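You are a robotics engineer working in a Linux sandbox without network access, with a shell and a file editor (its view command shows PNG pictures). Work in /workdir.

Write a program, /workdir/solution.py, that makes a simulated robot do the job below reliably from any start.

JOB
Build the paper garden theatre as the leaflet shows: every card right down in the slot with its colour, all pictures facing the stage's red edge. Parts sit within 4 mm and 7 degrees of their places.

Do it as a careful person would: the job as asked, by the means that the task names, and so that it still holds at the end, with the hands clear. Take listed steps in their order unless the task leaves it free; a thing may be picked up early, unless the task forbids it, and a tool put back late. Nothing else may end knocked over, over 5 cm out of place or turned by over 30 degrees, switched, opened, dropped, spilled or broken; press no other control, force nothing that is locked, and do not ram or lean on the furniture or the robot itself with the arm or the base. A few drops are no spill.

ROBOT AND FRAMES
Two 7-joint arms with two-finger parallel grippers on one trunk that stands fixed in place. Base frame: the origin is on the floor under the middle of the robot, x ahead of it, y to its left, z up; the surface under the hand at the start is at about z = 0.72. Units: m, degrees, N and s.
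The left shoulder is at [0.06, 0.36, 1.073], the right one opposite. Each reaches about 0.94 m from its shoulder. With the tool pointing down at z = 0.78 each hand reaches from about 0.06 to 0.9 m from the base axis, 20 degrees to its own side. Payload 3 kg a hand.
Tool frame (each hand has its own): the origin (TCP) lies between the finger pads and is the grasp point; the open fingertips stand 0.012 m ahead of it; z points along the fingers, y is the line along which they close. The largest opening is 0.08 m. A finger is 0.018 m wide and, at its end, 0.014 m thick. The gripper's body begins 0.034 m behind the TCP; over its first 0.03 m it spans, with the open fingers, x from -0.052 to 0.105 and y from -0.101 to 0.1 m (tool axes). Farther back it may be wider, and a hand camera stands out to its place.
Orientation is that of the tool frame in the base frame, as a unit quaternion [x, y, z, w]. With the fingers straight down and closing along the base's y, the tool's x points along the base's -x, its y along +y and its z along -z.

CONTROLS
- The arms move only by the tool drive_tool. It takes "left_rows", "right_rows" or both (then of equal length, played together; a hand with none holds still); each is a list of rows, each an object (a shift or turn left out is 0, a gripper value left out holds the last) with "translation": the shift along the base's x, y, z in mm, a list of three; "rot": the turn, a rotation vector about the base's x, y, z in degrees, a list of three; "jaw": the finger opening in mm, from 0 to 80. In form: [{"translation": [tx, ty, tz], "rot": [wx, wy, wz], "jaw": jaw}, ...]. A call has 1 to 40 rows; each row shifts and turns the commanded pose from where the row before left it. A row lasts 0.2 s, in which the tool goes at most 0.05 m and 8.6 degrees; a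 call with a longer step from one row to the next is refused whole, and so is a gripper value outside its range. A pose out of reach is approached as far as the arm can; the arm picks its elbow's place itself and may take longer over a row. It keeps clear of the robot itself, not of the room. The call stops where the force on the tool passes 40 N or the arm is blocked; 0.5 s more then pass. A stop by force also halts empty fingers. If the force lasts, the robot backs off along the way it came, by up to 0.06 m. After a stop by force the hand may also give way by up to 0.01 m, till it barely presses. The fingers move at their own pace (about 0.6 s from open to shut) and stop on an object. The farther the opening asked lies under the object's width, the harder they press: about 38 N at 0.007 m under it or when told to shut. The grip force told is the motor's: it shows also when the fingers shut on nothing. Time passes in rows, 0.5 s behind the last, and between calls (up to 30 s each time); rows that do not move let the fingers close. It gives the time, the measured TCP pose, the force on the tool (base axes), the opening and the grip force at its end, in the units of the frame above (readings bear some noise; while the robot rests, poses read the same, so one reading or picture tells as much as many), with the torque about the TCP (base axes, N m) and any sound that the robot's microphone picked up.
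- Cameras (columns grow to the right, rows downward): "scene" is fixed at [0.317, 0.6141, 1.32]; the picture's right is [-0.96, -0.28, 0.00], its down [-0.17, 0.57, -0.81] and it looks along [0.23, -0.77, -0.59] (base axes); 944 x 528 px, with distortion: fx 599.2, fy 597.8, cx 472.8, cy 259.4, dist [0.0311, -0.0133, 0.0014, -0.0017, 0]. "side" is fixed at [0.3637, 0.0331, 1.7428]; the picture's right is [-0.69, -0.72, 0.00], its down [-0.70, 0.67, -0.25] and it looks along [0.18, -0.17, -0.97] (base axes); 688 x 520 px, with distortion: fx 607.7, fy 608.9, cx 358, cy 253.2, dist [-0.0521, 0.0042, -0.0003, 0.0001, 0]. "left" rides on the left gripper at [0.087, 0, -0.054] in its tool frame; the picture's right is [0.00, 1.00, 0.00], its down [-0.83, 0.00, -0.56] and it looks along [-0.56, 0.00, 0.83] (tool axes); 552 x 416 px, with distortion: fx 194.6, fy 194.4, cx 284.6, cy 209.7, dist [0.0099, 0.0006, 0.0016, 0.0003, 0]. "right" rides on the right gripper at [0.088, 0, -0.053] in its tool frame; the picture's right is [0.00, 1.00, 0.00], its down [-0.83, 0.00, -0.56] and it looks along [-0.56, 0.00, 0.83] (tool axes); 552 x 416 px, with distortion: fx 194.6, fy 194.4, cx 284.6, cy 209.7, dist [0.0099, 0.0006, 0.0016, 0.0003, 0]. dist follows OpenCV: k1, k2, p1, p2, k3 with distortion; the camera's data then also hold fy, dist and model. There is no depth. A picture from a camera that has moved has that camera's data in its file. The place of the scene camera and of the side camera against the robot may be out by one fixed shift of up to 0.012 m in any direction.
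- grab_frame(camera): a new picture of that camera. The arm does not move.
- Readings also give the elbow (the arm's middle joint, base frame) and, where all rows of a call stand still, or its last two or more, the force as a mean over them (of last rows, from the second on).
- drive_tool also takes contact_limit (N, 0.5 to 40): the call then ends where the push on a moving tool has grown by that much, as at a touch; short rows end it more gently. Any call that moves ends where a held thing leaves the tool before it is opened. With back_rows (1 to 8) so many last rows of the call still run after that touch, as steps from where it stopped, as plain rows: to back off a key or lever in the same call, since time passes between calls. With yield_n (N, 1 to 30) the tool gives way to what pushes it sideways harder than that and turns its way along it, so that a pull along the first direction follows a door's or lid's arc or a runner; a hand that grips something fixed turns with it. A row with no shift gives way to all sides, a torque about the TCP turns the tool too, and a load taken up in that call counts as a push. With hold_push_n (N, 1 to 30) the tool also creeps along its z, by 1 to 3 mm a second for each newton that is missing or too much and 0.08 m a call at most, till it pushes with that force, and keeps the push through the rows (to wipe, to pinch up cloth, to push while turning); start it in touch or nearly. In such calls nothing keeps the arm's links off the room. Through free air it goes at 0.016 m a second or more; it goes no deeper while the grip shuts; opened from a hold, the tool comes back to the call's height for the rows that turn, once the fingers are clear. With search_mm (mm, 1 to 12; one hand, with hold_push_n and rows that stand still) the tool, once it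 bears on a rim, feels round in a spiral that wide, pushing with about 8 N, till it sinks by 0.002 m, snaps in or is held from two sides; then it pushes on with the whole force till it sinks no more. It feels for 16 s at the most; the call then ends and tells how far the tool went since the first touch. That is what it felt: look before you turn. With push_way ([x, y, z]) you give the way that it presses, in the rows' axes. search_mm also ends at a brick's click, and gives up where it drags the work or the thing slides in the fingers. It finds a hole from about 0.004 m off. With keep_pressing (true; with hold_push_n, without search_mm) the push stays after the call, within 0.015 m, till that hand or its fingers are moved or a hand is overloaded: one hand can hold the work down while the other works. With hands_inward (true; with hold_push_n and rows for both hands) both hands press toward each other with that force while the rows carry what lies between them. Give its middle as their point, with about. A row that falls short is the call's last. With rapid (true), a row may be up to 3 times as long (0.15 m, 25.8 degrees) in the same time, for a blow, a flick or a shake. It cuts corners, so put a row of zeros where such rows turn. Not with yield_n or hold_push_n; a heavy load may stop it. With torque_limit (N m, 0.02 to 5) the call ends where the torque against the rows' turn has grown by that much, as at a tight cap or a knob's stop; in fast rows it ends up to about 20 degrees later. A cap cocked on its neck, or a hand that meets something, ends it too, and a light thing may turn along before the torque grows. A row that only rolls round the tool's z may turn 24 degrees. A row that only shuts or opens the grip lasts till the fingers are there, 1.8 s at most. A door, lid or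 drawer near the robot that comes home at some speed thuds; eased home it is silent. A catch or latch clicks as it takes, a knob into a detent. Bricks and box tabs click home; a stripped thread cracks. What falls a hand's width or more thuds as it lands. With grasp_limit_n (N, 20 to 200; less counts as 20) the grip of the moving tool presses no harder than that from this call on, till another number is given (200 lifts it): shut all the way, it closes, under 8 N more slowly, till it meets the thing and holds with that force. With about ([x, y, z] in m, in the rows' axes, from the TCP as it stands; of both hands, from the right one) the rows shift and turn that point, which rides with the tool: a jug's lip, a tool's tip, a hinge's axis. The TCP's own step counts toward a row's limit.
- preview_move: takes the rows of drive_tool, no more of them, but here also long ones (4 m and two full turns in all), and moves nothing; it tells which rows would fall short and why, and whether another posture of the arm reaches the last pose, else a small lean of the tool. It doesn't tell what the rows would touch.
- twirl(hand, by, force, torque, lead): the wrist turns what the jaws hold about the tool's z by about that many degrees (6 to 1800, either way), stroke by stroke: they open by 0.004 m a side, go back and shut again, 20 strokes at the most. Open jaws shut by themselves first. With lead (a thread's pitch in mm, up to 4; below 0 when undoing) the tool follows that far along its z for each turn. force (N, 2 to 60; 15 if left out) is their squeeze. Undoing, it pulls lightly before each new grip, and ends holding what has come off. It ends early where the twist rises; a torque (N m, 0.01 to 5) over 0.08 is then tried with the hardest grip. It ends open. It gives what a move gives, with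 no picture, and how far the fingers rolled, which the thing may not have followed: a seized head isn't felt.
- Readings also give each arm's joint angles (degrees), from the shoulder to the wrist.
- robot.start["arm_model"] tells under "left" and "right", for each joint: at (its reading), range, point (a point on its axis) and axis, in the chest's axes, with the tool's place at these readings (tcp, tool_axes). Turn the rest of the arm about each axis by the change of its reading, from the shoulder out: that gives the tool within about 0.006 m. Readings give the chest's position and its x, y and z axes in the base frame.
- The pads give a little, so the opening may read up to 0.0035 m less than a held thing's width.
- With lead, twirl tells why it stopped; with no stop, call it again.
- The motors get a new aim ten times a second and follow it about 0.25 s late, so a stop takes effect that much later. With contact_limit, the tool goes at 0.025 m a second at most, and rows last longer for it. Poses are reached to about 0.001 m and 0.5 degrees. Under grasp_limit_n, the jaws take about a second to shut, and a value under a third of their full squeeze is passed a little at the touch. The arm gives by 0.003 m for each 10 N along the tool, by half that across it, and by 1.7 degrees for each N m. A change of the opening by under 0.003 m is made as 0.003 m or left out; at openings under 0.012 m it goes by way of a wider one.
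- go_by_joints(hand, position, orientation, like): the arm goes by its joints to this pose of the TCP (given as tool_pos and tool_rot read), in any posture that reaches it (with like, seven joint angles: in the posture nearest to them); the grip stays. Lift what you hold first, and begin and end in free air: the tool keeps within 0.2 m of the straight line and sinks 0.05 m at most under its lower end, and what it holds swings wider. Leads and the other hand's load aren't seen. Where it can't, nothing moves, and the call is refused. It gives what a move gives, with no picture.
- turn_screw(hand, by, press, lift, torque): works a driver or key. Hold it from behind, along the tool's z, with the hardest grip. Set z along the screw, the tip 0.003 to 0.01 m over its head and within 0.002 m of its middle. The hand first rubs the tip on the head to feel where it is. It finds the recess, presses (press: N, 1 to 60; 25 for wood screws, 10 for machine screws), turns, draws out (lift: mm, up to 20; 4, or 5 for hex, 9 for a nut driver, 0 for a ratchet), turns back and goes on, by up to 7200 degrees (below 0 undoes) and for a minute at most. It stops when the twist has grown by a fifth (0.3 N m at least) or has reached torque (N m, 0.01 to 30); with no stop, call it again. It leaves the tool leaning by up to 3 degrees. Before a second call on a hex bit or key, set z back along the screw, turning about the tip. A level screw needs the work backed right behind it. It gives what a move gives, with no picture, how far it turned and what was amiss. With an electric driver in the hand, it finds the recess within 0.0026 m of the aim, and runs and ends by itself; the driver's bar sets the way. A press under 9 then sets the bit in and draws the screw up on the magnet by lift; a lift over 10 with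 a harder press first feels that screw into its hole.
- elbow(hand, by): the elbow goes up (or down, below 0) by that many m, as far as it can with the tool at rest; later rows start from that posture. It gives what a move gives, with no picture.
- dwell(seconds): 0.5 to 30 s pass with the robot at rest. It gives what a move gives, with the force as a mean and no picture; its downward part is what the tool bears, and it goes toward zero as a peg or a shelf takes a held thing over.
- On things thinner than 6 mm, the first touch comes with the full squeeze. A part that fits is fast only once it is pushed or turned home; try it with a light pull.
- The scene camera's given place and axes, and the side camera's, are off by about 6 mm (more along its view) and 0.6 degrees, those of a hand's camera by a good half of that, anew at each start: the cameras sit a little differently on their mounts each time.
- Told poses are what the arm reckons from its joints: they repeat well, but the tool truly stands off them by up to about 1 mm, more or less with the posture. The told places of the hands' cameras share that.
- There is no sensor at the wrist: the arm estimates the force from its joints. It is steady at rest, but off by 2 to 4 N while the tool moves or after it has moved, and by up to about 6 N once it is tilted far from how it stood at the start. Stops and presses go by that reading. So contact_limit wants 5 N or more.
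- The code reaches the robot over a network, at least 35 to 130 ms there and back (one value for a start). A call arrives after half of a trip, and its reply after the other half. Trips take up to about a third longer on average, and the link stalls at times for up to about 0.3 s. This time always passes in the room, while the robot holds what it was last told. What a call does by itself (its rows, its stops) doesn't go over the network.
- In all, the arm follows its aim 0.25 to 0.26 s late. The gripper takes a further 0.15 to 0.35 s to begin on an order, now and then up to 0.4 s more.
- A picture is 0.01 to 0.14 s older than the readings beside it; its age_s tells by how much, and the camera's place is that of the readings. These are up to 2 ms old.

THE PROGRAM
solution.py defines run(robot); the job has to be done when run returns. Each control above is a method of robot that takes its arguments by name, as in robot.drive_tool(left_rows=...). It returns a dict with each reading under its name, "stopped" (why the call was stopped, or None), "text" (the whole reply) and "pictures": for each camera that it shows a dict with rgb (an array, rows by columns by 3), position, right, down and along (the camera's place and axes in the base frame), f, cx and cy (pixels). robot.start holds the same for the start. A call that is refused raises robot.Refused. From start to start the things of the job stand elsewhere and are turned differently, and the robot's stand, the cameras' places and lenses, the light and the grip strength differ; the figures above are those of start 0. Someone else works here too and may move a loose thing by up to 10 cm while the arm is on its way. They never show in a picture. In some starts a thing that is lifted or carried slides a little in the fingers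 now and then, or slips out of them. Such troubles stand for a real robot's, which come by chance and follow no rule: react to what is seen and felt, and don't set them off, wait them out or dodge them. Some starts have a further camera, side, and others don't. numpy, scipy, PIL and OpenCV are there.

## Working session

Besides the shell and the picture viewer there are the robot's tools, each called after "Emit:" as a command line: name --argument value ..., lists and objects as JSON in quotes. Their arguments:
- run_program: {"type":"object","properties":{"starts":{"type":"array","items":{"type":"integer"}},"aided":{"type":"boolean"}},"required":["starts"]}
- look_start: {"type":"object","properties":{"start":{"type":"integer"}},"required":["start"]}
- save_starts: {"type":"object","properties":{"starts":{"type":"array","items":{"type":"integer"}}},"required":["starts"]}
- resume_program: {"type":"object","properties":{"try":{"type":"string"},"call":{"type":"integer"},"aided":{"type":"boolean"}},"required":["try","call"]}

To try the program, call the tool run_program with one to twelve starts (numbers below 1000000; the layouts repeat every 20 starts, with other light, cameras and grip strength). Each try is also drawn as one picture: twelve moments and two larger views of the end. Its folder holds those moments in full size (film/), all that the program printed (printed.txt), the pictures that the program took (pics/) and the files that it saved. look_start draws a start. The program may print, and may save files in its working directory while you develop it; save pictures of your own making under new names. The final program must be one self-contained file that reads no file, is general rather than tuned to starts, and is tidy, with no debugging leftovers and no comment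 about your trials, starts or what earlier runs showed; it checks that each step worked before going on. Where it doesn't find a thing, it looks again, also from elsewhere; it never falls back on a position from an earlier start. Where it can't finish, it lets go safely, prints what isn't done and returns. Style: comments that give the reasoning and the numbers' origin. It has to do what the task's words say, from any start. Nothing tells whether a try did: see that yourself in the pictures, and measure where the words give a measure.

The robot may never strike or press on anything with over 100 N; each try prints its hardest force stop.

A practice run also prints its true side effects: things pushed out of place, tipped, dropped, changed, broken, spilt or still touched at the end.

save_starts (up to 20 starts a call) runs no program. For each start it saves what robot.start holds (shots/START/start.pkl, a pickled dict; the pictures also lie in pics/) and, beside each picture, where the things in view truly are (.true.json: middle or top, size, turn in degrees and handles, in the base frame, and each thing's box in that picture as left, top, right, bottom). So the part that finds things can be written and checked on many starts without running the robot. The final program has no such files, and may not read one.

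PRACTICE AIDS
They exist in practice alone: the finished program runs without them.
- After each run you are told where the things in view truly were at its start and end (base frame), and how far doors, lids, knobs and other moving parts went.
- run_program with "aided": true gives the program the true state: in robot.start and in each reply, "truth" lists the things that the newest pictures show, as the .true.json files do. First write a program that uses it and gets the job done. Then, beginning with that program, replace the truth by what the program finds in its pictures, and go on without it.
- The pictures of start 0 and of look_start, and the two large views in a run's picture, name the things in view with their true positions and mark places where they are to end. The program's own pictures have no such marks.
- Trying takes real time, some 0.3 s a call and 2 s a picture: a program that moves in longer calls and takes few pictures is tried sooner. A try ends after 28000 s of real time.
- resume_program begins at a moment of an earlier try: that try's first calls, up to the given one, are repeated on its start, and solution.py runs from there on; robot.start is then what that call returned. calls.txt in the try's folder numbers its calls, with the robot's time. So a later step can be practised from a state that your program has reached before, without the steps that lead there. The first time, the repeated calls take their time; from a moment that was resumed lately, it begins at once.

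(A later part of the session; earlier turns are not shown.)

```bash
cd /workdir && cat src/0_head.py src/a_geom.py src/b_kit.py
```

```text
import contextlib
import copy
import itertools
from collections import namedtuple

import cv2
import numpy as np
from scipy.optimize import least_squares, linear_sum_assignment
from scipy.spatial.transform import Rotation

# ---------------------------------------------------------------------------
# Poses
# ---------------------------------------------------------------------------


def pose(position=(0, 0, 0), axes=None):
    """A 4 x 4 pose, or a stack of them from stacks of positions and axes."""
    axes = np.eye(3) if axes is None else np.asarray(axes)
    out = np.zeros(np.broadcast_shapes(np.shape(position)[:-1], axes.shape[:-2]) + (4, 4))
    out[..., :3, :3], out[..., :3, 3], out[..., 3, 3] = axes, position, 1
    return out


def shift(x=0.0, y=0.0, z=0.0):
    return pose(np.stack(np.broadcast_arrays(x, y, z), -1))


def turn(x=0.0, y=0.0, z=0.0):
    """A turn by a rotation vector in degrees."""
    vectors = np.stack(np.broadcast_arrays(x, y, z), -1)
    axes = Rotation.from_rotvec(vectors.reshape(-1, 3), degrees=True).as_matrix()
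    return pose(axes=axes.reshape(vectors.shape + (3,)))


def inverse(a):
    axes = np.swapaxes(a[..., :3, :3], -1, -2)
    return pose(-(axes @ a[..., :3, 3:])[..., 0], axes)


def place(a, points):
    """A point or a list of points as a pose, or each of a stack of poses, places them."""
    origin = a[..., :3, 3] if np.ndim(points) == 1 else a[..., None, :3, 3]
    return np.asarray(points, float) @ np.swapaxes(a[..., :3, :3], -1, -2) + origin


def step(six):
    """Three shifts and three turns as a pose."""
    six = np.moveaxis(six, -1, 0)
    return shift(*six[:3]) @ turn(*six[3:])


def six_of(a):
    turned = Rotation.from_matrix(a[..., :3, :3]).as_rotvec(degrees=True)
    return np.concatenate([a[..., :3, 3], turned], -1)


def norm(v):
    return np.linalg.norm(v, axis=-1)


def dot(a, b):
    return (a * b).sum(-1)


def unit(v):
    return v / np.maximum(norm(v), 1e-9)[..., None]


def arccos(c):
    return np.degrees(np.arccos(np.clip(c, -1, 1)))


def wrapped(degrees):
    return (degrees + 180) % 360 - 180


def angle_between(a, b):
    return arccos(((a[..., :3, :3] * b[..., :3, :3]).sum((-1, -2)) - 1) / 2)


def distance_between(a, b):
    return norm(a[..., :3, 3] - b[..., :3, 3])


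def grid(*ranges):
    return np.stack(np.meshgrid(*ranges, indexing="ij"), -1).reshape(-1, len(ranges))


# ---------------------------------------------------------------------------
# The kit. Sizes and colours are the printed kit's own, measured on its cards.
# A card's frame: x to the right as its picture is seen, y up from its foot,
# z out of the picture. The stage's frame: origin on its top in the middle of
# the third long slot, x away from the red edge, z up.
# ---------------------------------------------------------------------------

CARD = 3.0            # thickness of every card
TAB = 13.0            # the tab that goes into a slot
STAGE_HEIGHT = 17.0   # the stage's top over the board
BOARD = 6.0           # the board's top over the table
RASTER = 4            # cells per mm of a drawn shape

CREAM, WOOD, LAWN = (235, 226, 204), (177, 146, 109), (175, 190, 144)
LEAF, BARK = (88, 140, 78), (116, 80, 58)


def oval(x, y, a, b=None, angle=0.0, start=0.0, end=360.0):
    t = np.radians(np.linspace(start, end, 33))
    points = np.c_[a * np.cos(t), (b or a) * np.sin(t), 0 * t]
    return place(turn(z=angle), points)[:, :2] + (x, y)


def box(x0, x1, y0, y1):
    return np.array([(x0, y0), (x1, y0), (x1, y1), (x0, y1)], float)


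def mirrored(half):
    half = np.array(half, float)
    return np.vstack([half, half[::-1] * (-1, 1)])


def petals(y, count, first, ring, a, b):
    angles = first + np.arange(count) * 360 / count
    return [oval(ring * np.cos(np.radians(t)), y + ring * np.sin(np.radians(t)), a, b, t)
            for t in angles]


def notch(x, y, depth, mouth):
    """A 3.6 mm cut with a chamfered mouth; depth above 0 cuts upward."""
    way, lip = np.sign(depth), mouth / 2 - 1.8
    return mirrored([(mouth / 2, -way), (mouth / 2, 0), (1.8, way * lip), (1.8, depth)]) + (x, y)


def along_edge(ring, spacing):
    """Evenly spaced points on a closed line, and its direction at each."""
    ring = np.vstack([ring, ring[:1]])
    run = np.r_[0, np.cumsum(np.linalg.norm(np.diff(ring, axis=0), axis=1))]
    count = max(int(run[-1] / spacing), 4)
    at = (np.arange(count) + 0.5) * run[-1] / count
    sides = np.minimum(np.searchsorted(run, at), len(ring) - 1)
    points = np.c_[np.interp(at, run, ring[:, 0]), np.interp(at, run, ring[:, 1])]
    return points, unit(ring[sides] - ring[sides - 1])


def at_level(points, z=0.0):
    return np.c_[points, np.full(len(points), z)]


def chroma(rgb):
    """Colour without brightness: red against green, yellow against blue."""
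    r, g, b = np.moveaxis(np.log(np.asarray(rgb, np.float32) + 12), -1, 0)
    return np.stack([r - g, (r + g) / 2 - b], -1)


class Shape:
    """A flat shape of some thickness, with a picture on its +z face."""

    def __init__(self, plain, cuts=(), paint=(), border=0.0, lines=(), colour=CREAM,
                 back=CREAM, faces=(-CARD / 2, CARD / 2)):
        self.faces, self.back = faces, chroma(back)
        self.corner = np.vstack(list(plain) + [s for _, art in paint for s in art]).min(0) - 12
        size = self.cell(np.vstack(list(plain) + [s for _, art in paint for s in art]).max(0) + 12)
        solid = np.zeros(size[::-1].astype(int), np.uint8)
        picture = np.full(solid.shape + (3,), colour, np.uint8)
        for ink, art in paint:
            self.fill(picture, art, ink)
            self.fill(solid, art, 1)
        # A small card is cut out round its figure, leaving a border, above the tab.
        self.lines = list(lines) + (self.rings_of(solid) if border else [])
        solid = np.uint8(cv2.distanceTransform(1 - solid, cv2.DIST_L2, 5) < border * RASTER)
        solid[:int(self.cell((0, TAB))[1] + 0.5)] = 0
        self.fill(solid, plain, 1)
        cv2.drawContours(solid, cv2.findContours(solid, cv2.RETR_EXTERNAL, 1)[0], -1, 1, -1)
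        self.fill(solid, cuts, 0)
        self.rings = self.rings_of(solid)
        self.distance = (cv2.distanceTransform(1 - solid, cv2.DIST_L2, 5)
                         - cv2.distanceTransform(solid, cv2.DIST_L2, 5)) / RASTER
        self.low, self.high = np.vstack(self.rings).min(0), np.vstack(self.rings).max(0)
        self.middle = np.r_[(self.low + self.high) / 2, np.mean(faces)]
        self.span = np.linalg.norm(self.high - self.low)
        self.radius = np.hypot(self.span, faces[1] - faces[0]) / 2
        self.edges = {"coarse": self.edge_points(self.span / 16),
                      "fine": self.edge_points(min(self.span / 45, 3.0))}
        colours_at = lambda points: chroma(picture[tuple(self.cell(points).astype(int).T[::-1])])
        self.spots = self.inner_points(np.sqrt(solid.sum() / 45) / RASTER, 1.0)
        self.colours = colours_at(self.spots)
        dense = self.inner_points(self.span / 40, 1.0)
        self.painted = at_level(dense[norm(colours_at(dense) - self.back) > 0.25])
        # Points on the rims, for clearances.
        rim = np.vstack([along_edge(ring, 4.0)[0] for ring in self.rings])
        levels = np.linspace(*faces, 2 + int((faces[1] - faces[0]) / 10))
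        self.skin = np.vstack([at_level(rim, z) for z in levels])
        self.wires = ([at_level(ring, z) for ring in self.rings for z in faces]
                      + [at_level(line, faces[1]) for line in lines])

    def cell(self, points):
        return (np.asarray(points) - self.corner) * RASTER

    def fill(self, image, polygons, value):
        for polygon in polygons:
            cv2.fillPoly(image, [np.round(16 * (self.cell(polygon) - 0.5)).astype(np.int32)],
                         value, shift=4)

    def rings_of(self, image):
        return [(cv2.approxPolyDP(ring, 1.0, True)[:, 0] + 0.5) / RASTER + self.corner
                for ring in cv2.findContours(image, cv2.RETR_LIST, 1)[0] if len(ring) > 10 * RASTER]

    def outside(self, points):
        """Distance of points from the outline, in its plane; below 0 inside."""
        cells = self.cell(points[..., :2])
        near = np.clip(cells, 0, np.array(self.distance.shape[::-1]) - 1)
        return (self.distance[near[..., 1].astype(int), near[..., 0].astype(int)]
                + np.linalg.norm(cells - near, axis=-1) / RASTER)

    def gap(self, points):
        """Distance of points from the solid."""
        return np.maximum(self.outside(points), np.maximum(self.faces[0] - points[..., 2],
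                                                           points[..., 2] - self.faces[1]))

    def inner_points(self, spacing, margin):
        points = grid(*(np.arange(a + spacing / 2, b, spacing) for a, b in zip(self.low, self.high)))
        return points[self.outside(points) < -margin]

    def edge_points(self, spacing):
        """Points and directions of the cut edge and of printed lines, which of them are
        printed, and the way that a card's cut wall faces there."""
        walks = [along_edge(ring, spacing) for ring in self.rings + self.lines]
        points, ways = (np.vstack(a) for a in zip(*walks))
        printed = np.concatenate([np.full(len(w[0]), i >= len(self.rings)) for i, w in enumerate(walks)])
        walls = np.c_[ways[:, 1], -ways[:, 0]]
        walls *= np.sign(self.outside(points + walls) - self.outside(points - walls))[:, None]
        # The foot of a thick plate is blurred by its shadow.
        return points, ways, printed, walls * ~printed[:, None] * (np.ptp(self.faces) <= CARD)


def figure(*paint):
    foot = mirrored([(6.8, 0), (8, 2), (8, TAB), (10, TAB), (10, TAB + 3)])
    return Shape([foot], paint=paint, border=1.5)


def flower(*head):
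    stalk = [box(-1.9, 1.9, 12, 40), oval(-6.1, 24.6, 9.3, 4, -56), oval(6.1, 26.2, 9.9, 4, 56)]
    return figure((LEAF, stalk), *head)


def wide_card(colour, window=None, paint=()):
    outline = mirrored([(58.5, 0), (60, 2.5), (60, TAB), (72, TAB), (72, 113)])
    cuts = [notch(x, 113, -8, 7) for x in (-56, 56)]
    if window:
        half, top = window
        cuts.append(np.vstack([[(-half, 20), (half, 20)], oval(0, 62, half, top - 62, end=180)]))
    return Shape([outline], cuts, paint, colour=colour)


def comb():
    cuts = [notch(x, 0, 11, 12) for x in range(-60, 61, 30)] + [notch(x, 32, -8, 7) for x in (-69, 69)]
    return Shape([box(-76, 76, 0, 32)], cuts, colour=(125, 62, 62), back=(125, 62, 62))


class Block:
    """A plain box that is only kept clear of and not looked for."""

    def __init__(self, x0, x1, y0, y1, z0, z1):
        self.low, self.high, self.faces = np.array([x0, y0]), np.array([x1, y1]), (z0, z1)
        first, last = np.array([x0, y0, z0]), np.array([x1, y1, z1])
        self.middle, self.half = (first + last) / 2, (last - first) / 2
        self.radius = norm(self.half)
        self.skin = np.vstack([grid(*(np.linspace(a, b, min(2 + int((b - a) / 8), 20) if i == edge else 2)
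                                      for i, (a, b) in enumerate(zip(first, last))))
                               for edge in range(3)])
        self.wires = [at_level(box(x0, x1, y0, y1), z) for z in (z0, (z0 + z1) / 2, z1)] + [
            at_level(box(x0, x1, z0, z1), y)[:, [0, 2, 1]] for y in (y0, y1)]

    def outside(self, points):
        return (np.abs(points[..., :2] - self.middle[:2]) - self.half[:2]).max(-1)

    def gap(self, points):
        beyond = np.abs(points - self.middle) - self.half
        return norm(np.maximum(beyond, 0)) + np.minimum(beyond.max(-1), 0)


# A card that stands on the stage's top with its picture toward the red edge.
UPRIGHT = pose(axes=[[0, 0, -1], [-1, 0, 0], [0, 1, 0]])


class Thing:
    """A shape and where it is."""

    def __init__(self, name, shape, where=None):
        self.name, self.shape, self.pose = name, shape, where


# A place for a part in the stage's frame, and how far the part sinks into it.
Slot = namedtuple("Slot", "pose entry")


class Part(Thing):
    """A card of the kit. Its pose is None while it isn't known."""

    def __init__(self, name, kind, shape, seat):
        super().__init__(name, shape)
        self.kind, self.seat = kind, seat
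        self.holder = None   # the slot that it came from
        self.last = None     # where it was known to be before


def kit_parts():
    """The parts in the leaflet's order; each slot is the one with the part's colour."""
    cards = [
        ("bird", 45, -17, figure(
            (BARK, [box(-3.9, 3.9, TAB, 32)]),
            ((66, 108, 175), [oval(0, 39, 9.9, 7.9, 15), oval(6.9, 48, 5.3),
                              [(-15, 49), (-15, 41.7), (-9.4, 37), (-8.7, 42.4)]]),
            ((228, 158, 60), [[(10.6, 50), (14.7, 48.4), (10.6, 46.5)]]))),
        ("tree", 45, 16, figure(
            ((176, 98, 62), [mirrored([(6, TAB), (7.9, 24)])]),
            (BARK, [box(-1.8, 1.8, 24, 38)]),
            ((58, 112, 58), [oval(0, 49.1, 12.8)]))),
        ("butterfly", 15, -26, flower(
            ((214, 116, 42), [oval(s * 8.4, 52.8, 8, 5.7, s * 45) for s in (-1, 1)]
             + [oval(s * 6.2, 42, 5.2, 4.2, -s * 45) for s in (-1, 1)]),
            ((62, 46, 38), [oval(0, 47.3, 1.7, 8.8)]))),
        ("lupin", 15, 27, flower(
            ((128, 88, 160), [mirrored([(8, 32), (10.2, 36), (4.6, 60.5), (3, 62)])]))),
        ("tulip", -15, -36, flower(
            ((218, 176, 50), [oval(s * 5.1, 49.4, 5.5, 10.8, -s * 12) for s in (-1, 0, 1)]))),
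        ("daisy", -15, 36, flower(
            ((240, 238, 232), petals(48.2, 10, 0, 7.5, 5.5, 2.9)),
            ((218, 170, 45), [oval(0, 48.2, 3.9)]))),
        ("watering can", -78, -50, figure(
            ((62, 150, 150), [box(-9, 7, TAB, 40), oval(-9, 28.2, 6.1, 6.7), oval(13, 37.2, 2.2),
                              [(7, 19.5), (15, 36.3), (11, 38), (7, 28)]]))),
        ("toadstool", -78, 45, figure(
            ((218, 200, 156), [box(-6, 6, TAB, 32)]),
            ((175, 68, 60), [oval(0, 31.2, 15, end=180)]))),
        ("rose", -45, -41, flower(
            ((212, 126, 148), petals(47.2, 5, 90, 6.7, 5.8, 5.8) + [oval(0, 47.2, 5)]))),
        ("gate", -45, 0, figure(
            ((140, 94, 58), [mirrored([(3.3, TAB), (3.3, 40), (0, 44.6)]) + (x, 0)
                             for x in (-11.4, -3.8, 3.8, 11.4)]))),
        ("backdrop", 60, 0, wide_card((165, 198, 222), paint=[
            ((140, 180, 105), [box(-72, 72, 0, 54)])])),
        ("green arch", 30, 0, wide_card((140, 185, 120), (37, 87))),
        ("yellow arch", 0, 0, wide_card((232, 208, 110), (44, 91))),
        ("purple arch", -30, 0, wide_card((180, 152, 205), (52, 94))),
        ("pink arch", -60, 0, wide_card((235, 160, 175), (59, 98))),
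    ]
    parts = [Part(name, "figure" if shape.span < 100 else "wide", shape, Slot(shift(x, y, -TAB) @ UPRIGHT, TAB))
             for name, x, y, shape in cards]
    # The wide cards stand 100 mm over the stage. A comb's 11 mm notches go into
    # their 8 mm ones, and the sign's 8 mm notches into the combs' 8 mm ones.
    for name, y in (("right comb", -56), ("left comb", 56)):
        parts.append(Part(name, "comb", comb(), Slot(shift(0, y, 80.5) @ turn(z=90) @ UPRIGHT, 19.5)))
    sign = Shape([box(-69, 69, 0, 22), oval(0, 22, 50, 18, end=180)],
                 [notch(x, 0, 8, 7) for x in (-56, 56)],
                 [((215, 110, 125), [oval(x, 13, 7) for x in (-39, 39)] + [oval(0, 29, 5)])],
                 lines=[oval(x, 13, 7) for x in (-39, 39)])
    return parts + [Part("sign", "sign", sign, Slot(shift(-69, 0, 96.5) @ UPRIGHT, 16.0))]


def stage_shape(parts):
    """The stage with its coloured dots, which lie symmetric and so measure best."""
    dots, slots = [], []
    for part in parts:
        x, y = part.seat.pose[:2, 3]
        if part.kind == "figure":
            dots.append(oval(x - 8, y, 4.2))
            slots.append(box(x - 2, x + 2, y - 9, y + 9))
        elif part.kind == "wide":
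            dots += [oval(x, -71, 5.3), oval(x, 71, 5.3)]
            slots.append(box(x - 2, x + 2, -61, 61))
    shape = Shape([box(-95, 75, -80, 80)], lines=dots, colour=LAWN, faces=(-STAGE_HEIGHT, 0))
    shape.wires += map(at_level, slots)
    return shape


# The gripper, in its tool frame, from the robot's description; a finger thickens
# from 14 mm at its pad toward its root. Profiles are drawn in the tool's y and z.
PROFILE = pose(axes=[[0, 0, 1], [1, 0, 0], [0, 1, 0]])
SIDES = turn(z=[0, 180])
FINGERTIP = 12.0
FINGER = Shape([[(0, FINGERTIP), (14, FINGERTIP), (14, -4), (24, -20), (29, -34), (0, -34)]],
               faces=(-9.5, 9.5))
PALM = Block(-101, 101, -100, -34, -33, 33)
BRACKETS = Block(-32, 32, -95, -34, -52, 105)
WRIST = Block(-60, 60, -270, -100, -60, 60)
PAD = np.array([(x, 0, z) for x in (-7, -3.5, 0, 3.5, 7) for z in (-3, 0, 3, 6, 9)], float)


def gripper(tool, jaw):
    """The solids of a gripper; its camera sits inside the last one."""
    fingers = [Thing("finger", FINGER, tool @ side @ shift(y=jaw / 2) @ PROFILE) for side in SIDES]
    return fingers + [Thing("hand", shape, tool @ PROFILE) for shape in (PALM, WRIST, BRACKETS)]cat: src/0_head.py: No such file or directory
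```

```bash
cd /workdir && cat src/c_vision.py src/d_room.py
```

```text
# ---------------------------------------------------------------------------
# Seeing: known shapes are matched to the edges and colours of pictures
# ---------------------------------------------------------------------------

ZOOM = 2     # pictures are straightened at twice their size, for sub-pixel edges
COARSE = 4   # what hides what is kept for every fourth of those pixels


class Layer:
    """Two values for each pixel, packed into small integers since many views are kept."""

    def __init__(self, values, limit, kind=np.uint8, shrink=1):
        self.zero, self.shrink = np.iinfo(kind).max // 2, shrink
        self.scale = np.float32(limit / self.zero)
        values = cv2.resize(values, None, fx=1 / shrink, fy=1 / shrink, interpolation=cv2.INTER_AREA)
        self.packed = (np.clip(values, -limit, limit) / self.scale + (self.zero + 0.5)).astype(kind)

    def unpack(self, packed):
        return (packed.astype(np.float32) - self.zero) * self.scale

    def at(self, pixels):
        return self.unpack(cv2.remap(self.packed, (pixels + 0.5) / self.shrink - 0.5, None,
                                     cv2.INTER_LINEAR, borderMode=cv2.BORDER_REPLICATE))


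class View:
    """One picture from a hand's camera."""

    def __init__(self, picture, tool):
        self.tool, self.fixed = tool, []   # fixed: the hands, as they stood in the way
        axes = np.stack([picture[k] for k in ("right", "down", "along")], 1)
        # The camera's told axes are finer than the tool's, but its told place has
        # an error that doesn't turn with the hand: hang it on the tool's place.
        self.anchor = pose(tool[:3, 3], Rotation.from_matrix(axes).as_matrix())
        self.told_mount = shift(*place(inverse(self.anchor), 1000 * np.array(picture["position"])))
        self.pose = self.anchor @ self.told_mount
        self.white = np.zeros(2, np.float32)
        f, cx, cy = (picture[k] for k in ("f", "cx", "cy"))
        self.f, self.centre = ZOOM * f, np.float32([ZOOM * cx, ZOOM * cy])
        self.size = ZOOM * np.array(picture["rgb"].shape[1::-1])
        lens = np.array([[f, 0, cx], [0, picture.get("fy", f), cy], [0, 0, 1]])
        ideal = np.array([[self.f, 0, ZOOM * cx], [0, self.f, ZOOM * cy], [0, 0, 1]])
        maps = cv2.initUndistortRectifyMap(lens, np.array(picture.get("dist", np.zeros(5)), float),
                                           None, ideal, self.size.tolist(), cv2.CV_32FC1)
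        rgb = cv2.remap(np.ascontiguousarray(picture["rgb"]), *maps, cv2.INTER_CUBIC,
                        borderMode=cv2.BORDER_REPLICATE)
        smooth = cv2.GaussianBlur(rgb.astype(np.float32), (0, 0), 1.0)
        colours = chroma(smooth)
        self.chroma = Layer(colours, 1.8, shrink=ZOOM)
        # Gradients of logarithms are the same in sun and shade; colour counts for
        # more than brightness, since shadows have little of it.
        layers = np.dstack([np.log(smooth + 12).mean(-1), 1.5 * colours])
        gx, gy = (cv2.Sobel(layers, -1, *way, scale=ZOOM / 8) for way in ((1, 0), (0, 1)))
        xx, xy, yy = (gx * gx).sum(-1), (gx * gy).sum(-1), (gy * gy).sum(-1)
        strength = np.dstack([xx - yy, 2 * xy])
        self.strength = Layer(strength, 1.5, np.uint16)
        # Edge direction as a doubled angle, of length 1 for any clear edge; 0.045
        # per pixel is about three times the cameras' grain.
        self.ways = {0: Layer(strength / (xx + yy + 0.045 ** 2)[..., None], 1.0)}
        self.depth = None

    def edge_ways(self, blur):
        if blur not in self.ways:
            ways = cv2.GaussianBlur(self.ways[0].unpack(self.ways[0].packed), (0, 0), blur)
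            self.ways[blur] = Layer(ways * np.float32(np.hypot(1, blur / 3)), 1.8, shrink=ZOOM if blur > 1 else 1)
        return self.ways[blur]

    def without(self, things, blank):
        """The same view without the edges of these things and without all of a blank one,
        so that what is new stands out."""
        kept = cv2.resize(np.uint8(copy.copy(self).cover([blank]).depth > 9999), self.size.tolist())
        for thing in things:
            for wire in thing.shape.wires:
                points = place(inverse(self.pose) @ thing.pose, wire)
                if points[:, 2].min() > 25:
                    cv2.polylines(kept, [np.int32(points[:, :2] / points[:, 2:] * self.f + self.centre)],
                                  True, 0, 3 * ZOOM)
        view = copy.copy(self)
        view.ways = {0: Layer(self.ways[0].unpack(self.ways[0].packed) * kept[..., None], 1.0)}
        return view

    def cover(self, things):
        """Note how far each ray gets before one of these things stops it."""
        pixels = grid(*(np.arange(COARSE / 2, n, COARSE) for n in self.size[::-1]))[:, ::-1]
        rays = np.c_[(pixels - self.centre) / self.f, np.ones(len(pixels))].astype(np.float32)
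        lengths = np.linalg.norm(rays, axis=1)
        depth = np.full(len(rays), 1e4, np.float32)
        for thing in things:
            shape, own = thing.shape, inverse(thing.pose) @ self.pose
            eye, middle = own[:3, 3], place(inverse(own), shape.middle)
            tangent = np.sqrt(max(middle @ middle - shape.radius ** 2, 0))
            near = np.flatnonzero((rays @ middle > tangent * lengths) | (tangent == 0))
            ways = rays[near] @ own[:3, :3].T + 1e-9
            ends = np.stack([(np.r_[corner, z] - eye) / ways
                             for corner, z in zip((shape.low, shape.high), shape.faces)])
            first, last = np.maximum(ends.min(0).max(1), 1), ends.max(0).min(1)
            near, ways, first, last = (a[first < last] for a in (near, ways, first, last))
            for share in (0.02, 0.35, 0.65, 0.98):
                at = first + share * (last - first)
                hit = shape.outside(eye + ways * at[:, None]) < 0.5
                depth[near[hit]] = np.minimum(depth[near[hit]], at[hit])
        depth = depth.reshape(self.size[1] // COARSE, -1)
        self.depth = np.pad(cv2.erode(depth, np.ones((2, 2), np.uint8))[2:-2, 2:-2], 2)
        return self

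    def project(self, points):
        """Pixels of points in the camera's frame, and which of them nothing hides."""
        pixels = (points[..., :2] * (self.f / np.maximum(points[..., 2:], 1)) + self.centre)
        pixels = np.clip(pixels, -9, 9999).astype(np.float32)
        limit = cv2.remap(self.depth, pixels / COARSE - 0.5, None, cv2.INTER_NEAREST)
        return pixels, (points[..., 2] < limit + 4) & (points[..., 2] > 25)


def likeness(seen, colour):
    """1 for the same colour, 0 for another. Strong colours fade most in glare."""
    spread = 0.17 + 0.22 * np.linalg.norm(colour, axis=-1)
    return np.exp(-((seen - colour) ** 2).sum(-1) / (2 * spread ** 2))


def rate(shape, poses, views, blur=0):
    """For each pose: how well edges agree, how well colours do, and the share that shows.

    Edges give 0 for chance and near 1 for a clean outline. Colours count against
    the grounds: the stage's green, and the wood of board, holders and table.
    """
    points, ways, printed, walls = shape.edges["coarse" if blur else "fine"]
    points, ways, walls, spots = (np.float32(a.T) for a in (points, ways, walls, shape.spots))
    sums = np.zeros((6, len(poses)), np.float32)
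    for view, start in itertools.product(views, range(0, len(poses), 2000)):
        own = np.float32(inverse(view.pose) @ poses[start:start + 2000])
        middle = own[:, :3, :3] @ np.float32(shape.middle) + own[:, :3, 3]
        inside = np.flatnonzero(np.abs(middle[:, :2]).max(1) < 1.5 * middle[:, 2])
        if not len(inside):
            continue
        own, rows = own[inside], start + inside
        front = (own[:, :3, 2] * middle[inside]).sum(1) < 0
        face = own[:, :3, 3] + own[:, :3, 2] * np.float32(np.where(front, *shape.faces[::-1]))[:, None]
        # Behind a wall that is turned to the camera, the far face's rim is the outline.
        eye = -(face[:, None] @ own[:, :3, :2])[:, 0]
        behind = (eye @ walls > (points * walls).sum(0)) * np.float32(np.where(front, -CARD, CARD))[:, None]
        at = (own[:, :3, :2] @ points + face[..., None] + own[:, :3, 2:3] * behind[:, None]).transpose(0, 2, 1)
        way = own[:, :3, :2] @ ways
        pixels, shows = view.project(at)
        far = np.maximum(at[..., 2], 25)
        dx, dy = ((way[:, i] - at[..., i] / far * way[:, 2]) / far for i in (0, 1))
        length = np.sqrt(dx * dx + dy * dy) + 1e-9
        seen = view.edge_ways(blur).at(pixels)
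        agree = (seen[..., 0] * (dy * dy - dx * dx) - 2 * seen[..., 1] * dx * dy) / length ** 2
        # Near and square views count most, as they show the most pixels of the shape.
        # Seen edge on, any shape is a line, and any line fits it.
        square = np.abs((own[:, :3, 2] * unit(middle[inside])).sum(1))
        weight = (np.minimum(100 * length, 0.9) ** 2 * (front[:, None] | ~printed)
                  * np.minimum(0.1 + 3 * square, 1)[:, None])
        sums[0, rows] += (agree * weight * shows).sum(1)
        sums[1, rows] += (weight * shows).sum(1)
        sums[2, rows] += weight.sum(1)
        pixels, shows = view.project((own[:, :3, :2] @ spots + face[..., None]).transpose(0, 2, 1))
        seen = view.chroma.at(pixels) - view.white
        wanted = np.where(front[:, None, None], shape.colours, shape.back)
        agree = likeness(seen, wanted) - np.maximum(*(likeness(seen, ground) * (1 - likeness(wanted, ground))
                                                      for ground in chroma([WOOD, LAWN])))
        area = square / (middle[inside] ** 2).sum(1)
        sums[3, rows] += (agree * shows).mean(1) * area * 1e4
        sums[4, rows] += shows.mean(1) * area * 1e4
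        sums[5, rows] += area * 1e4
    # A pose can't win by hiding most of itself, or by lying where views are poor.
    edges = sums[0] / (np.maximum(sums[1], 0.4 * sums[2]) + 0.05 * len(printed))
    colours = sums[3] / (np.maximum(sums[4], 0.4 * sums[5]) + 0.03)
    return edges, colours, sums[1] / (sums[2] + 1e-6)


def merit(shape, poses, views, blur=0):
    edges, colours, _ = rate(shape, poses, views, blur)
    return edges + 0.5 * colours


def face_vote(shape, where, views):
    """Toward 0.5 if a card's faces are as this pose has them, toward -0.5 if it is the other
    way round. Where the front is painted the back is plain, within 0.12 in any light."""
    votes, weights = 0.0, 1e-9
    for view in views if len(shape.painted) else ():
        own = inverse(view.pose) @ where
        pixels, shows = view.project(place(own, shape.painted)[None])
        plain = norm(view.chroma.at(pixels) - view.white - shape.back) < 0.12
        middle = place(own, shape.middle)
        area = dot(own[:3, 2], middle) / norm(middle) ** 3   # above 0 from behind
        votes += ((plain - 0.5) * shows).mean() * area
        weights += max(shows.mean(), 0.3) * abs(area)
    return votes / weights


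def jiggled(shape, poses, sixes):
    """Poses shifted and turned about the shape's middle, in its own axes."""
    return poses @ pose(shape.middle) @ step(sixes) @ pose(-shape.middle)


def upended(shape, poses):
    """The same places the other way up, where an outline often fits nearly as well."""
    return jiggled(shape, poses, np.array([0, 0, 0, 0, 0, 180]))


def climb(shape, poses, views, spread, blurs=(5, 5, 3, 3, 2, 2, 1, 0, 0), tries=80):
    """Improve several poses at once by ever smaller random steps; best first."""
    dice = np.random.default_rng(0)
    poses = np.array(poses)
    for i, blur in enumerate(blurs):
        sixes = dice.normal(size=(len(poses), tries, 6)) * spread * 0.15 ** (i / len(blurs))
        sixes[:, 0] = 0
        tried = jiggled(shape, poses[:, None], sixes)
        merits = merit(shape, tried.reshape(-1, 4, 4), views, blur).reshape(-1, tries)
        poses, merits = tried[np.arange(len(poses)), merits.argmax(1)], merits.max(1)
    order = np.argsort(-merits)
    return poses[order], merits[order]


def best_apart(shape, poses, merits, count, apart):
    """The best poses, leaving out those that lie within 'apart' mm of a better one."""
    order = np.argsort(-merits)[:200 * count]
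    marks = np.array([np.r_[shape.low, 0, 1], np.r_[shape.high, 0, 1], np.r_[shape.middle, 1]])
    spots = poses[order][:, :3] @ marks.T
    free, kept = np.ones(len(order), bool), []
    while free.any() and len(kept) < count:
        kept.append(np.argmax(free))
        free &= np.linalg.norm(spots - spots[kept[-1]], axis=1).max(1) > apart
    return poses[order[kept]]


def shortlist(shape, batches, views, blur, count, apart):
    """The best poses out of more than are good to keep at once."""
    kept, merits = [], []
    for poses in batches:
        rated = merit(shape, poses, views, blur)
        best = np.argsort(-rated)[:10 * count]
        kept.append(poses[best])
        merits.append(rated[best])
    return best_apart(shape, np.concatenate(kept), np.concatenate(merits), count, apart)


def edge_offsets(shape, where, view, reach):
    """How many pixels beside the shape's edges the picture has them, with weights and
    with the change of these offsets for each of the six ways that the shape can move."""
    points, ways, printed, walls = shape.edges["fine"]
    own = inverse(view.pose) @ where
    eye = inverse(own)[:3, 3]
    near, far = shape.faces[::-1] if eye[2] > shape.middle[2] else shape.faces
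    # The near face shows its whole rim, the far face what lies behind a wall in view.
    behind, ahead = dot(eye[:2] - points, walls) > 0, ~printed | (near > far)
    points = np.vstack([np.c_[points[pick], np.full(pick.sum(), z)]
                        for pick, z in ((ahead, near), (behind, far))])
    at, way = place(own, points), np.vstack([ways[ahead], ways[behind]]) @ own[:3, :2].T
    pixels, shows = (a[0] for a in view.project(at[None]))
    flat = at[:, :2] / np.maximum(at[:, 2:], 25)
    along = way[:, :2] - flat * way[:, 2:]
    normal = unit(np.c_[along[:, 1], -along[:, 0]])
    steps = np.linspace(-reach, reach, 17)
    seen = view.strength.at(np.float32(pixels[:, None] + normal[:, None] * steps[:, None]))
    nx, ny = normal[:, :1], normal[:, 1:]
    energy = np.maximum(seen[..., 0] * (nx * nx - ny * ny) + 2 * seen[..., 1] * nx * ny, 0)
    pull = energy ** 1.5 * np.exp(-(1.3 * steps / reach) ** 2) + 1e-12
    weights = shows * energy.max(1) / (energy.max(1) + 0.03 ** 2)
    weights *= np.minimum(np.linalg.norm(along, axis=1), 1)
    slope = np.c_[normal, -(normal * flat).sum(1)] * view.f / np.maximum(at[:, 2:], 25) @ own[:3, :3]
    return (pull @ steps / pull.sum(1), weights,
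            np.c_[slope, np.radians(np.cross(points, slope))])


def fit(shape, guess, views, sigma, reaches=(6, 5, 4, 3, 3)):
    """Least squares on the edges, held to the guess by sigma (mm and degrees, own axes).
    Returns the pose and its covariance."""
    where, prior = guess, np.diag(1 / np.square(np.array(sigma, float)))
    for reach in reaches:
        offsets, weights, slopes = (np.concatenate(a) for a in zip(
            *[edge_offsets(shape, where, view, reach) for view in views]))
        strayed, change = six_of(inverse(guess) @ where), np.zeros(6)
        for scale in (0.4, 0.2, 0.2, 0.2):
            robust = weights / (1 + ((offsets - slopes @ change) / (scale * reach)) ** 2)
            known = slopes.T @ (slopes * robust[:, None]) + prior
            change = np.linalg.solve(known, slopes.T @ (robust * offsets) - prior @ strayed)
        where = where @ step(change)
    return where, np.linalg.inv(known)


def hand_eye(shape, stage, views, mount):
    """The camera's place on its hand, and the stage's pose, from views of the stage.

    Half turns of the hand tell a shifted camera from a shifted stage, and leans tell
    its height. Told poses scatter by about 0.3 mm and 0.05 degrees between postures.
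    """
    guess, values = (mount, stage), np.zeros(12)
    for reaches in ((20, 16, 12, 10, 8, 6, 5, 4, 3), (8, 6, 5, 4, 3, 3)):
        sights = []
        for view in views:
            view.pose = view.anchor @ mount
            where, spread = fit(shape, stage, [view], (8, 8, 8, 1, 1, 1), reaches)
            lever = np.eye(6)
            lever[:3, 3:] = np.radians(np.cross(np.eye(3), place(inverse(stage), view.tool[:3, 3])))
            spread += lever @ np.diag(np.repeat([0.3, 0.05], 3) ** 2) @ lever.T
            sights.append((view.anchor, inverse(view.pose) @ where,
                           np.linalg.cholesky(np.linalg.inv(spread)).T))

        def misfit(values):
            camera, back = guess[0] @ step(values[:6]), inverse(guess[1] @ step(values[6:]))
            errors = [weight @ six_of(back @ anchor @ camera @ seen) for anchor, seen, weight in sights]
            # Mounts are off by some 4 mm and 0.4 degrees; the table is level.
            return np.r_[np.ravel(errors), values / (4, 4, 4, 0.4, 0.4, 0.4, 50, 50, 3, 0.15, 0.15, 50)]

        values = least_squares(misfit, values, loss="soft_l1").x
        mount, stage = guess[0] @ step(values[:6]), guess[1] @ step(values[6:])
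    return mount, stage


# ---------------------------------------------------------------------------
# What stands where, and how much room there is
# ---------------------------------------------------------------------------

BOARD_X, BOARD_Y = (-200, 128), (-388, 400)   # the board under the kit, in the stage's frame
HOLDER = 10.0                                 # height of the holders and of the stage's cleats
TALLEST = 113.0 - STAGE_HEIGHT                # a wide card on the board, over the stage's top


def gaps(movers, things, enough=25.0):
    """For each pose of the movers, their least distance from the things, up to 'enough'."""
    least = np.full(len(movers[0].pose), enough)
    for mover, thing in itertools.product(movers, things):
        middles = place(inverse(thing.pose), place(mover.pose, mover.shape.middle))
        if np.all(thing.shape.gap(middles) > mover.shape.radius + enough):
            continue
        there = inverse(thing.pose) @ mover.pose
        pairs = (mover.shape, there, thing.shape), (thing.shape, inverse(there), mover.shape)
        near = np.flatnonzero(np.max([b.gap(place(at, a.middle)) - a.radius for a, at, b in pairs], 0) < least)
        for first, (a, at, b) in itertools.product(range(0, len(near), 300), pairs):
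            some = near[first:first + 300]
            least[some] = np.minimum(least[some], b.gap(place(at[some], a.skin)).min(1))
    return least


def open_lines(eyes, points, things):
    """For each eye, which of the points no thing hides from it."""
    clear = np.ones((len(eyes), len(points)), bool)
    for thing in things:
        shape, back = thing.shape, inverse(thing.pose)
        starts = place(back, points)
        ways = place(back, eyes)[:, None] - starts + 1e-9
        ends = np.stack([(np.r_[corner, z] - starts) / ways
                         for corner, z in zip((shape.low, shape.high), shape.faces)])
        first, last = np.maximum(ends.min(0).max(-1), 0), np.minimum(ends.max(0).min(-1), 1)
        clear &= (first >= last) | (shape.outside(starts + ways * (first + last)[..., None] / 2) > 0)
    return clear


class Relief:
    """How high things reach round a place, in cells of 2 mm."""

    def __init__(self, things, centre):
        self.corner, self.heights = centre[:2] - 400, np.zeros((400, 400), np.float32)
        outlines = [place(thing.pose, thing.shape.skin) for thing in things]
        for points in sorted(outlines, key=lambda points: points[:, 2].max()):
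            cv2.fillConvexPoly(self.heights, cv2.convexHull(self.cells(points)), float(points[:, 2].max()))

    def cells(self, points):
        return np.int32((points[..., :2] - self.corner) / 2)

    def under(self, points):
        columns, rows = np.moveaxis(self.cells(points), -1, 0)
        return self.heights[rows, columns]


class Room:
    """The stage, the parts and the furniture. The kit goes where the stage goes, since
    holders and cleats are on one loose board."""

    def __init__(self):
        self.parts = kit_parts()
        self.stage = Thing("stage", stage_shape(self.parts))
        floor, top, (x0, x1), (y0, y1) = -STAGE_HEIGHT, -STAGE_HEIGHT - BOARD, BOARD_X, BOARD_Y
        self.fittings = [Thing("cleats", Block(-103, 83, -88, 88, floor, floor + HOLDER), np.eye(4))]
        self.board = Thing("board", Block(x0, x1, y0, y1, top, floor), np.eye(4))
        self.table = Thing("table", Block(x0 - 25, x1 + 300, y0 - 300, y1 + 300, top - 40, top), np.eye(4))
        # The leaflet leans back by 35 degrees behind the board. Nothing is looked at far
        # beyond the board's ends, so the hands keep within bounds there.
        self.leaflet = Thing("leaflet", Block(0, 60, y0, y1, 0, 300), shift(x1 + 10, 0, top) @ turn(y=35))
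        bounds = [Thing("bound", Block(-600, 600, y, y + 100, -100, 700), np.eye(4)) for y in (y0 - 400, y1 + 450)]
        self.furniture = [self.board, self.table, self.leaflet] + bounds

    def set_stage(self, where):
        if self.stage.pose is None:
            change, moved = where, self.fittings + self.furniture
        else:
            change, moved = where @ inverse(self.stage.pose), self.fittings + [self.board] + self.parts
        for thing in moved:
            if thing.pose is not None:
                thing.pose = change @ thing.pose
        self.stage.pose = where

    def add_holder(self, part):
        """A holder is 16 mm thick and ends 6 mm beyond the card's foot; a comb has two posts."""
        half = part.shape.skin[part.shape.skin[:, 1] < HOLDER, 0].max() + 6
        spans = [(-51, -39, 0, 13), (39, 51, 0, 13)] if part.kind == "comb" else [(-half, half, 0, HOLDER)]
        self.fittings += [Thing("holder", Block(*span, -8, 8), part.pose) for span in spans]
        # The holders stand square to the stage.
        own = inverse(self.stage.pose) @ part.pose
        part.holder = Slot(pose([*own[:2, 3], -STAGE_HEIGHT], own[:3, :3].round()), HOLDER)

    def of_kind(self, *kinds):
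        return [part for part in self.parts if part.kind in kinds]

    def kit(self, *but):
        return [thing for thing in self.parts + self.fittings + [self.stage]
                if thing.pose is not None and thing not in but]

    def pose_of(self, slot):
        return self.stage.pose @ slot.pose

    def misplacement(self, part, slot):
        """How far a part's middle is from its place, how far above it, and its turn.
        A comb has no picture and is the same either way round."""
        there = self.pose_of(slot)
        off = place(part.pose, part.shape.middle) - place(there, part.shape.middle)
        ways = turn(y=[0, 180 if part.kind == "comb" else 0])
        return norm(off), off[2], angle_between(part.pose @ ways, there).min()

    def sits_in(self, part, slot):
        """The job allows 4 mm and 7 degrees. A wide card that is right down may lean in the
        play of its slot, which takes up to 3.4 mm of that until the combs set it upright."""
        return part.pose is not None and np.all(np.less(self.misplacement(part, slot), (3.9, 2, 6)))

    def is_home(self, part):
        return self.sits_in(part, part.seat)

    def ground(self):
        """All that a card may lie on, other cards aside."""
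        return self.fittings + [self.stage, self.board, self.table]

    def fallen_poses(self, part, spots, dice):
        """A random pose of a fallen part over each spot, let down onto what is there."""
        count, (x, y) = len(spots), (self.pose_of(part.seat) if part.last is None else part.last)[:2, 2]
        facing = np.degrees(np.arctan2(x, -y))
        any_way, between = lambda: dice.uniform(0, 360, count), lambda a, b: dice.uniform(a, b, count)
        # Its yaw, slope and roll: lying, leaning, on an edge, or toppled over its foot. In
        # the last two cases it most likely still faces as it did.
        kinds = [(any_way(), 180 * dice.integers(2, size=count), any_way()),
                 (any_way(), between(-30, 30) + 180 * dice.integers(2, size=count), any_way()),
                 (any_way(), between(30, 150), any_way()),
                 (dice.normal(facing, 8, count), np.full(count, 90), any_way()),
                 (dice.normal(facing, 15, count), dice.normal(90, 45, count), dice.normal(0, 12, count))]
        yaw, slope, roll = np.array(kinds)[dice.choice(5, count, p=(0.22, 0.15, 0.18, 0.2, 0.25)), :, np.arange(count)].T
        poses = shift(*spots.T) @ turn(z=yaw) @ turn(x=slope) @ turn(z=roll) @ pose(-part.shape.middle)
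        points = place(poses, at_level(np.vstack([part.shape.edges["coarse"][0], part.shape.spots[::3]])))
        # It rests on top of other cards, or on the ground and perhaps against them.
        rises = [(Relief(things, spots.mean(0)).under(points) - points[..., 2]).max(1) + CARD / 2
                 for things in (self.kit(part) + self.ground(), self.ground())]
        return shift(z=np.where(dice.random(count) < 0.6, *rises)) @ poses

    def spot_fallen(self, part, centre, views):
        """Poses near a place that explain what is new in the views, best first, with merits."""
        shape, dice, count = part.shape, np.random.default_rng(1), 10000
        poses, merits = np.zeros((0, 4, 4)), np.zeros(0)
        # A wrong turn at the right place still fits in part, so later draws go there.
        for draw in range(24):
            if draw < 6 or draw % 3 == 0:
                spots = dice.normal(centre[:2], 55, (count, 2))
            else:
                spots = dice.normal(place(poses, shape.middle)[dice.integers(300, size=count), :2], shape.span / 8)
            drawn = self.fallen_poses(part, spots[norm(spots - centre[:2]) < 140], dice)
            # A figure is too small to come to rest on the tops of the wide cards.
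            if part.kind == "figure":
                drawn = drawn[place(drawn, shape.middle)[:, 2] < self.stage.pose[2, 3] + 65]
            poses, merits = np.r_[poses, drawn], np.r_[merits, merit(shape, drawn, views, 5)]
            best = np.argsort(-merits)[:3000]
            poses, merits = poses[best], merits[best]
        spread, apart = np.array([4, 4, 4, 8, 8, 8]), shape.span / 12
        poses, merits = climb(shape, best_apart(shape, poses, merits, 400, apart), views, spread, (5, 4, 3), 30)
        # It may also have dropped straight into a slot.
        slots = np.array([self.pose_of(slot) for other in self.of_kind(part.kind)
                          for slot in (other.seat, other.holder)
                          if slot and not any(self.sits_in(tenant, slot) for tenant in self.of_kind(part.kind))])
        poses = np.r_[best_apart(shape, poses, merits, 40, apart), upended(shape, poses[:5]),
                      best_apart(shape, slots, merit(shape, slots, views, 3), 3, apart)]
        poses, merits = climb(shape, poses, views, 0.7 * spread, (4, 3, 3, 2, 2, 1, 1, 0))
        # Only a slot lets it sink into anything.
        sunk = gaps([Thing("hope", shape, poses)], self.kit(part) + self.furniture) < -3
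        return poses, merits - 0.15 * (sunk & (distance_between(poses[:, None], slots).min(1) > 4))
```

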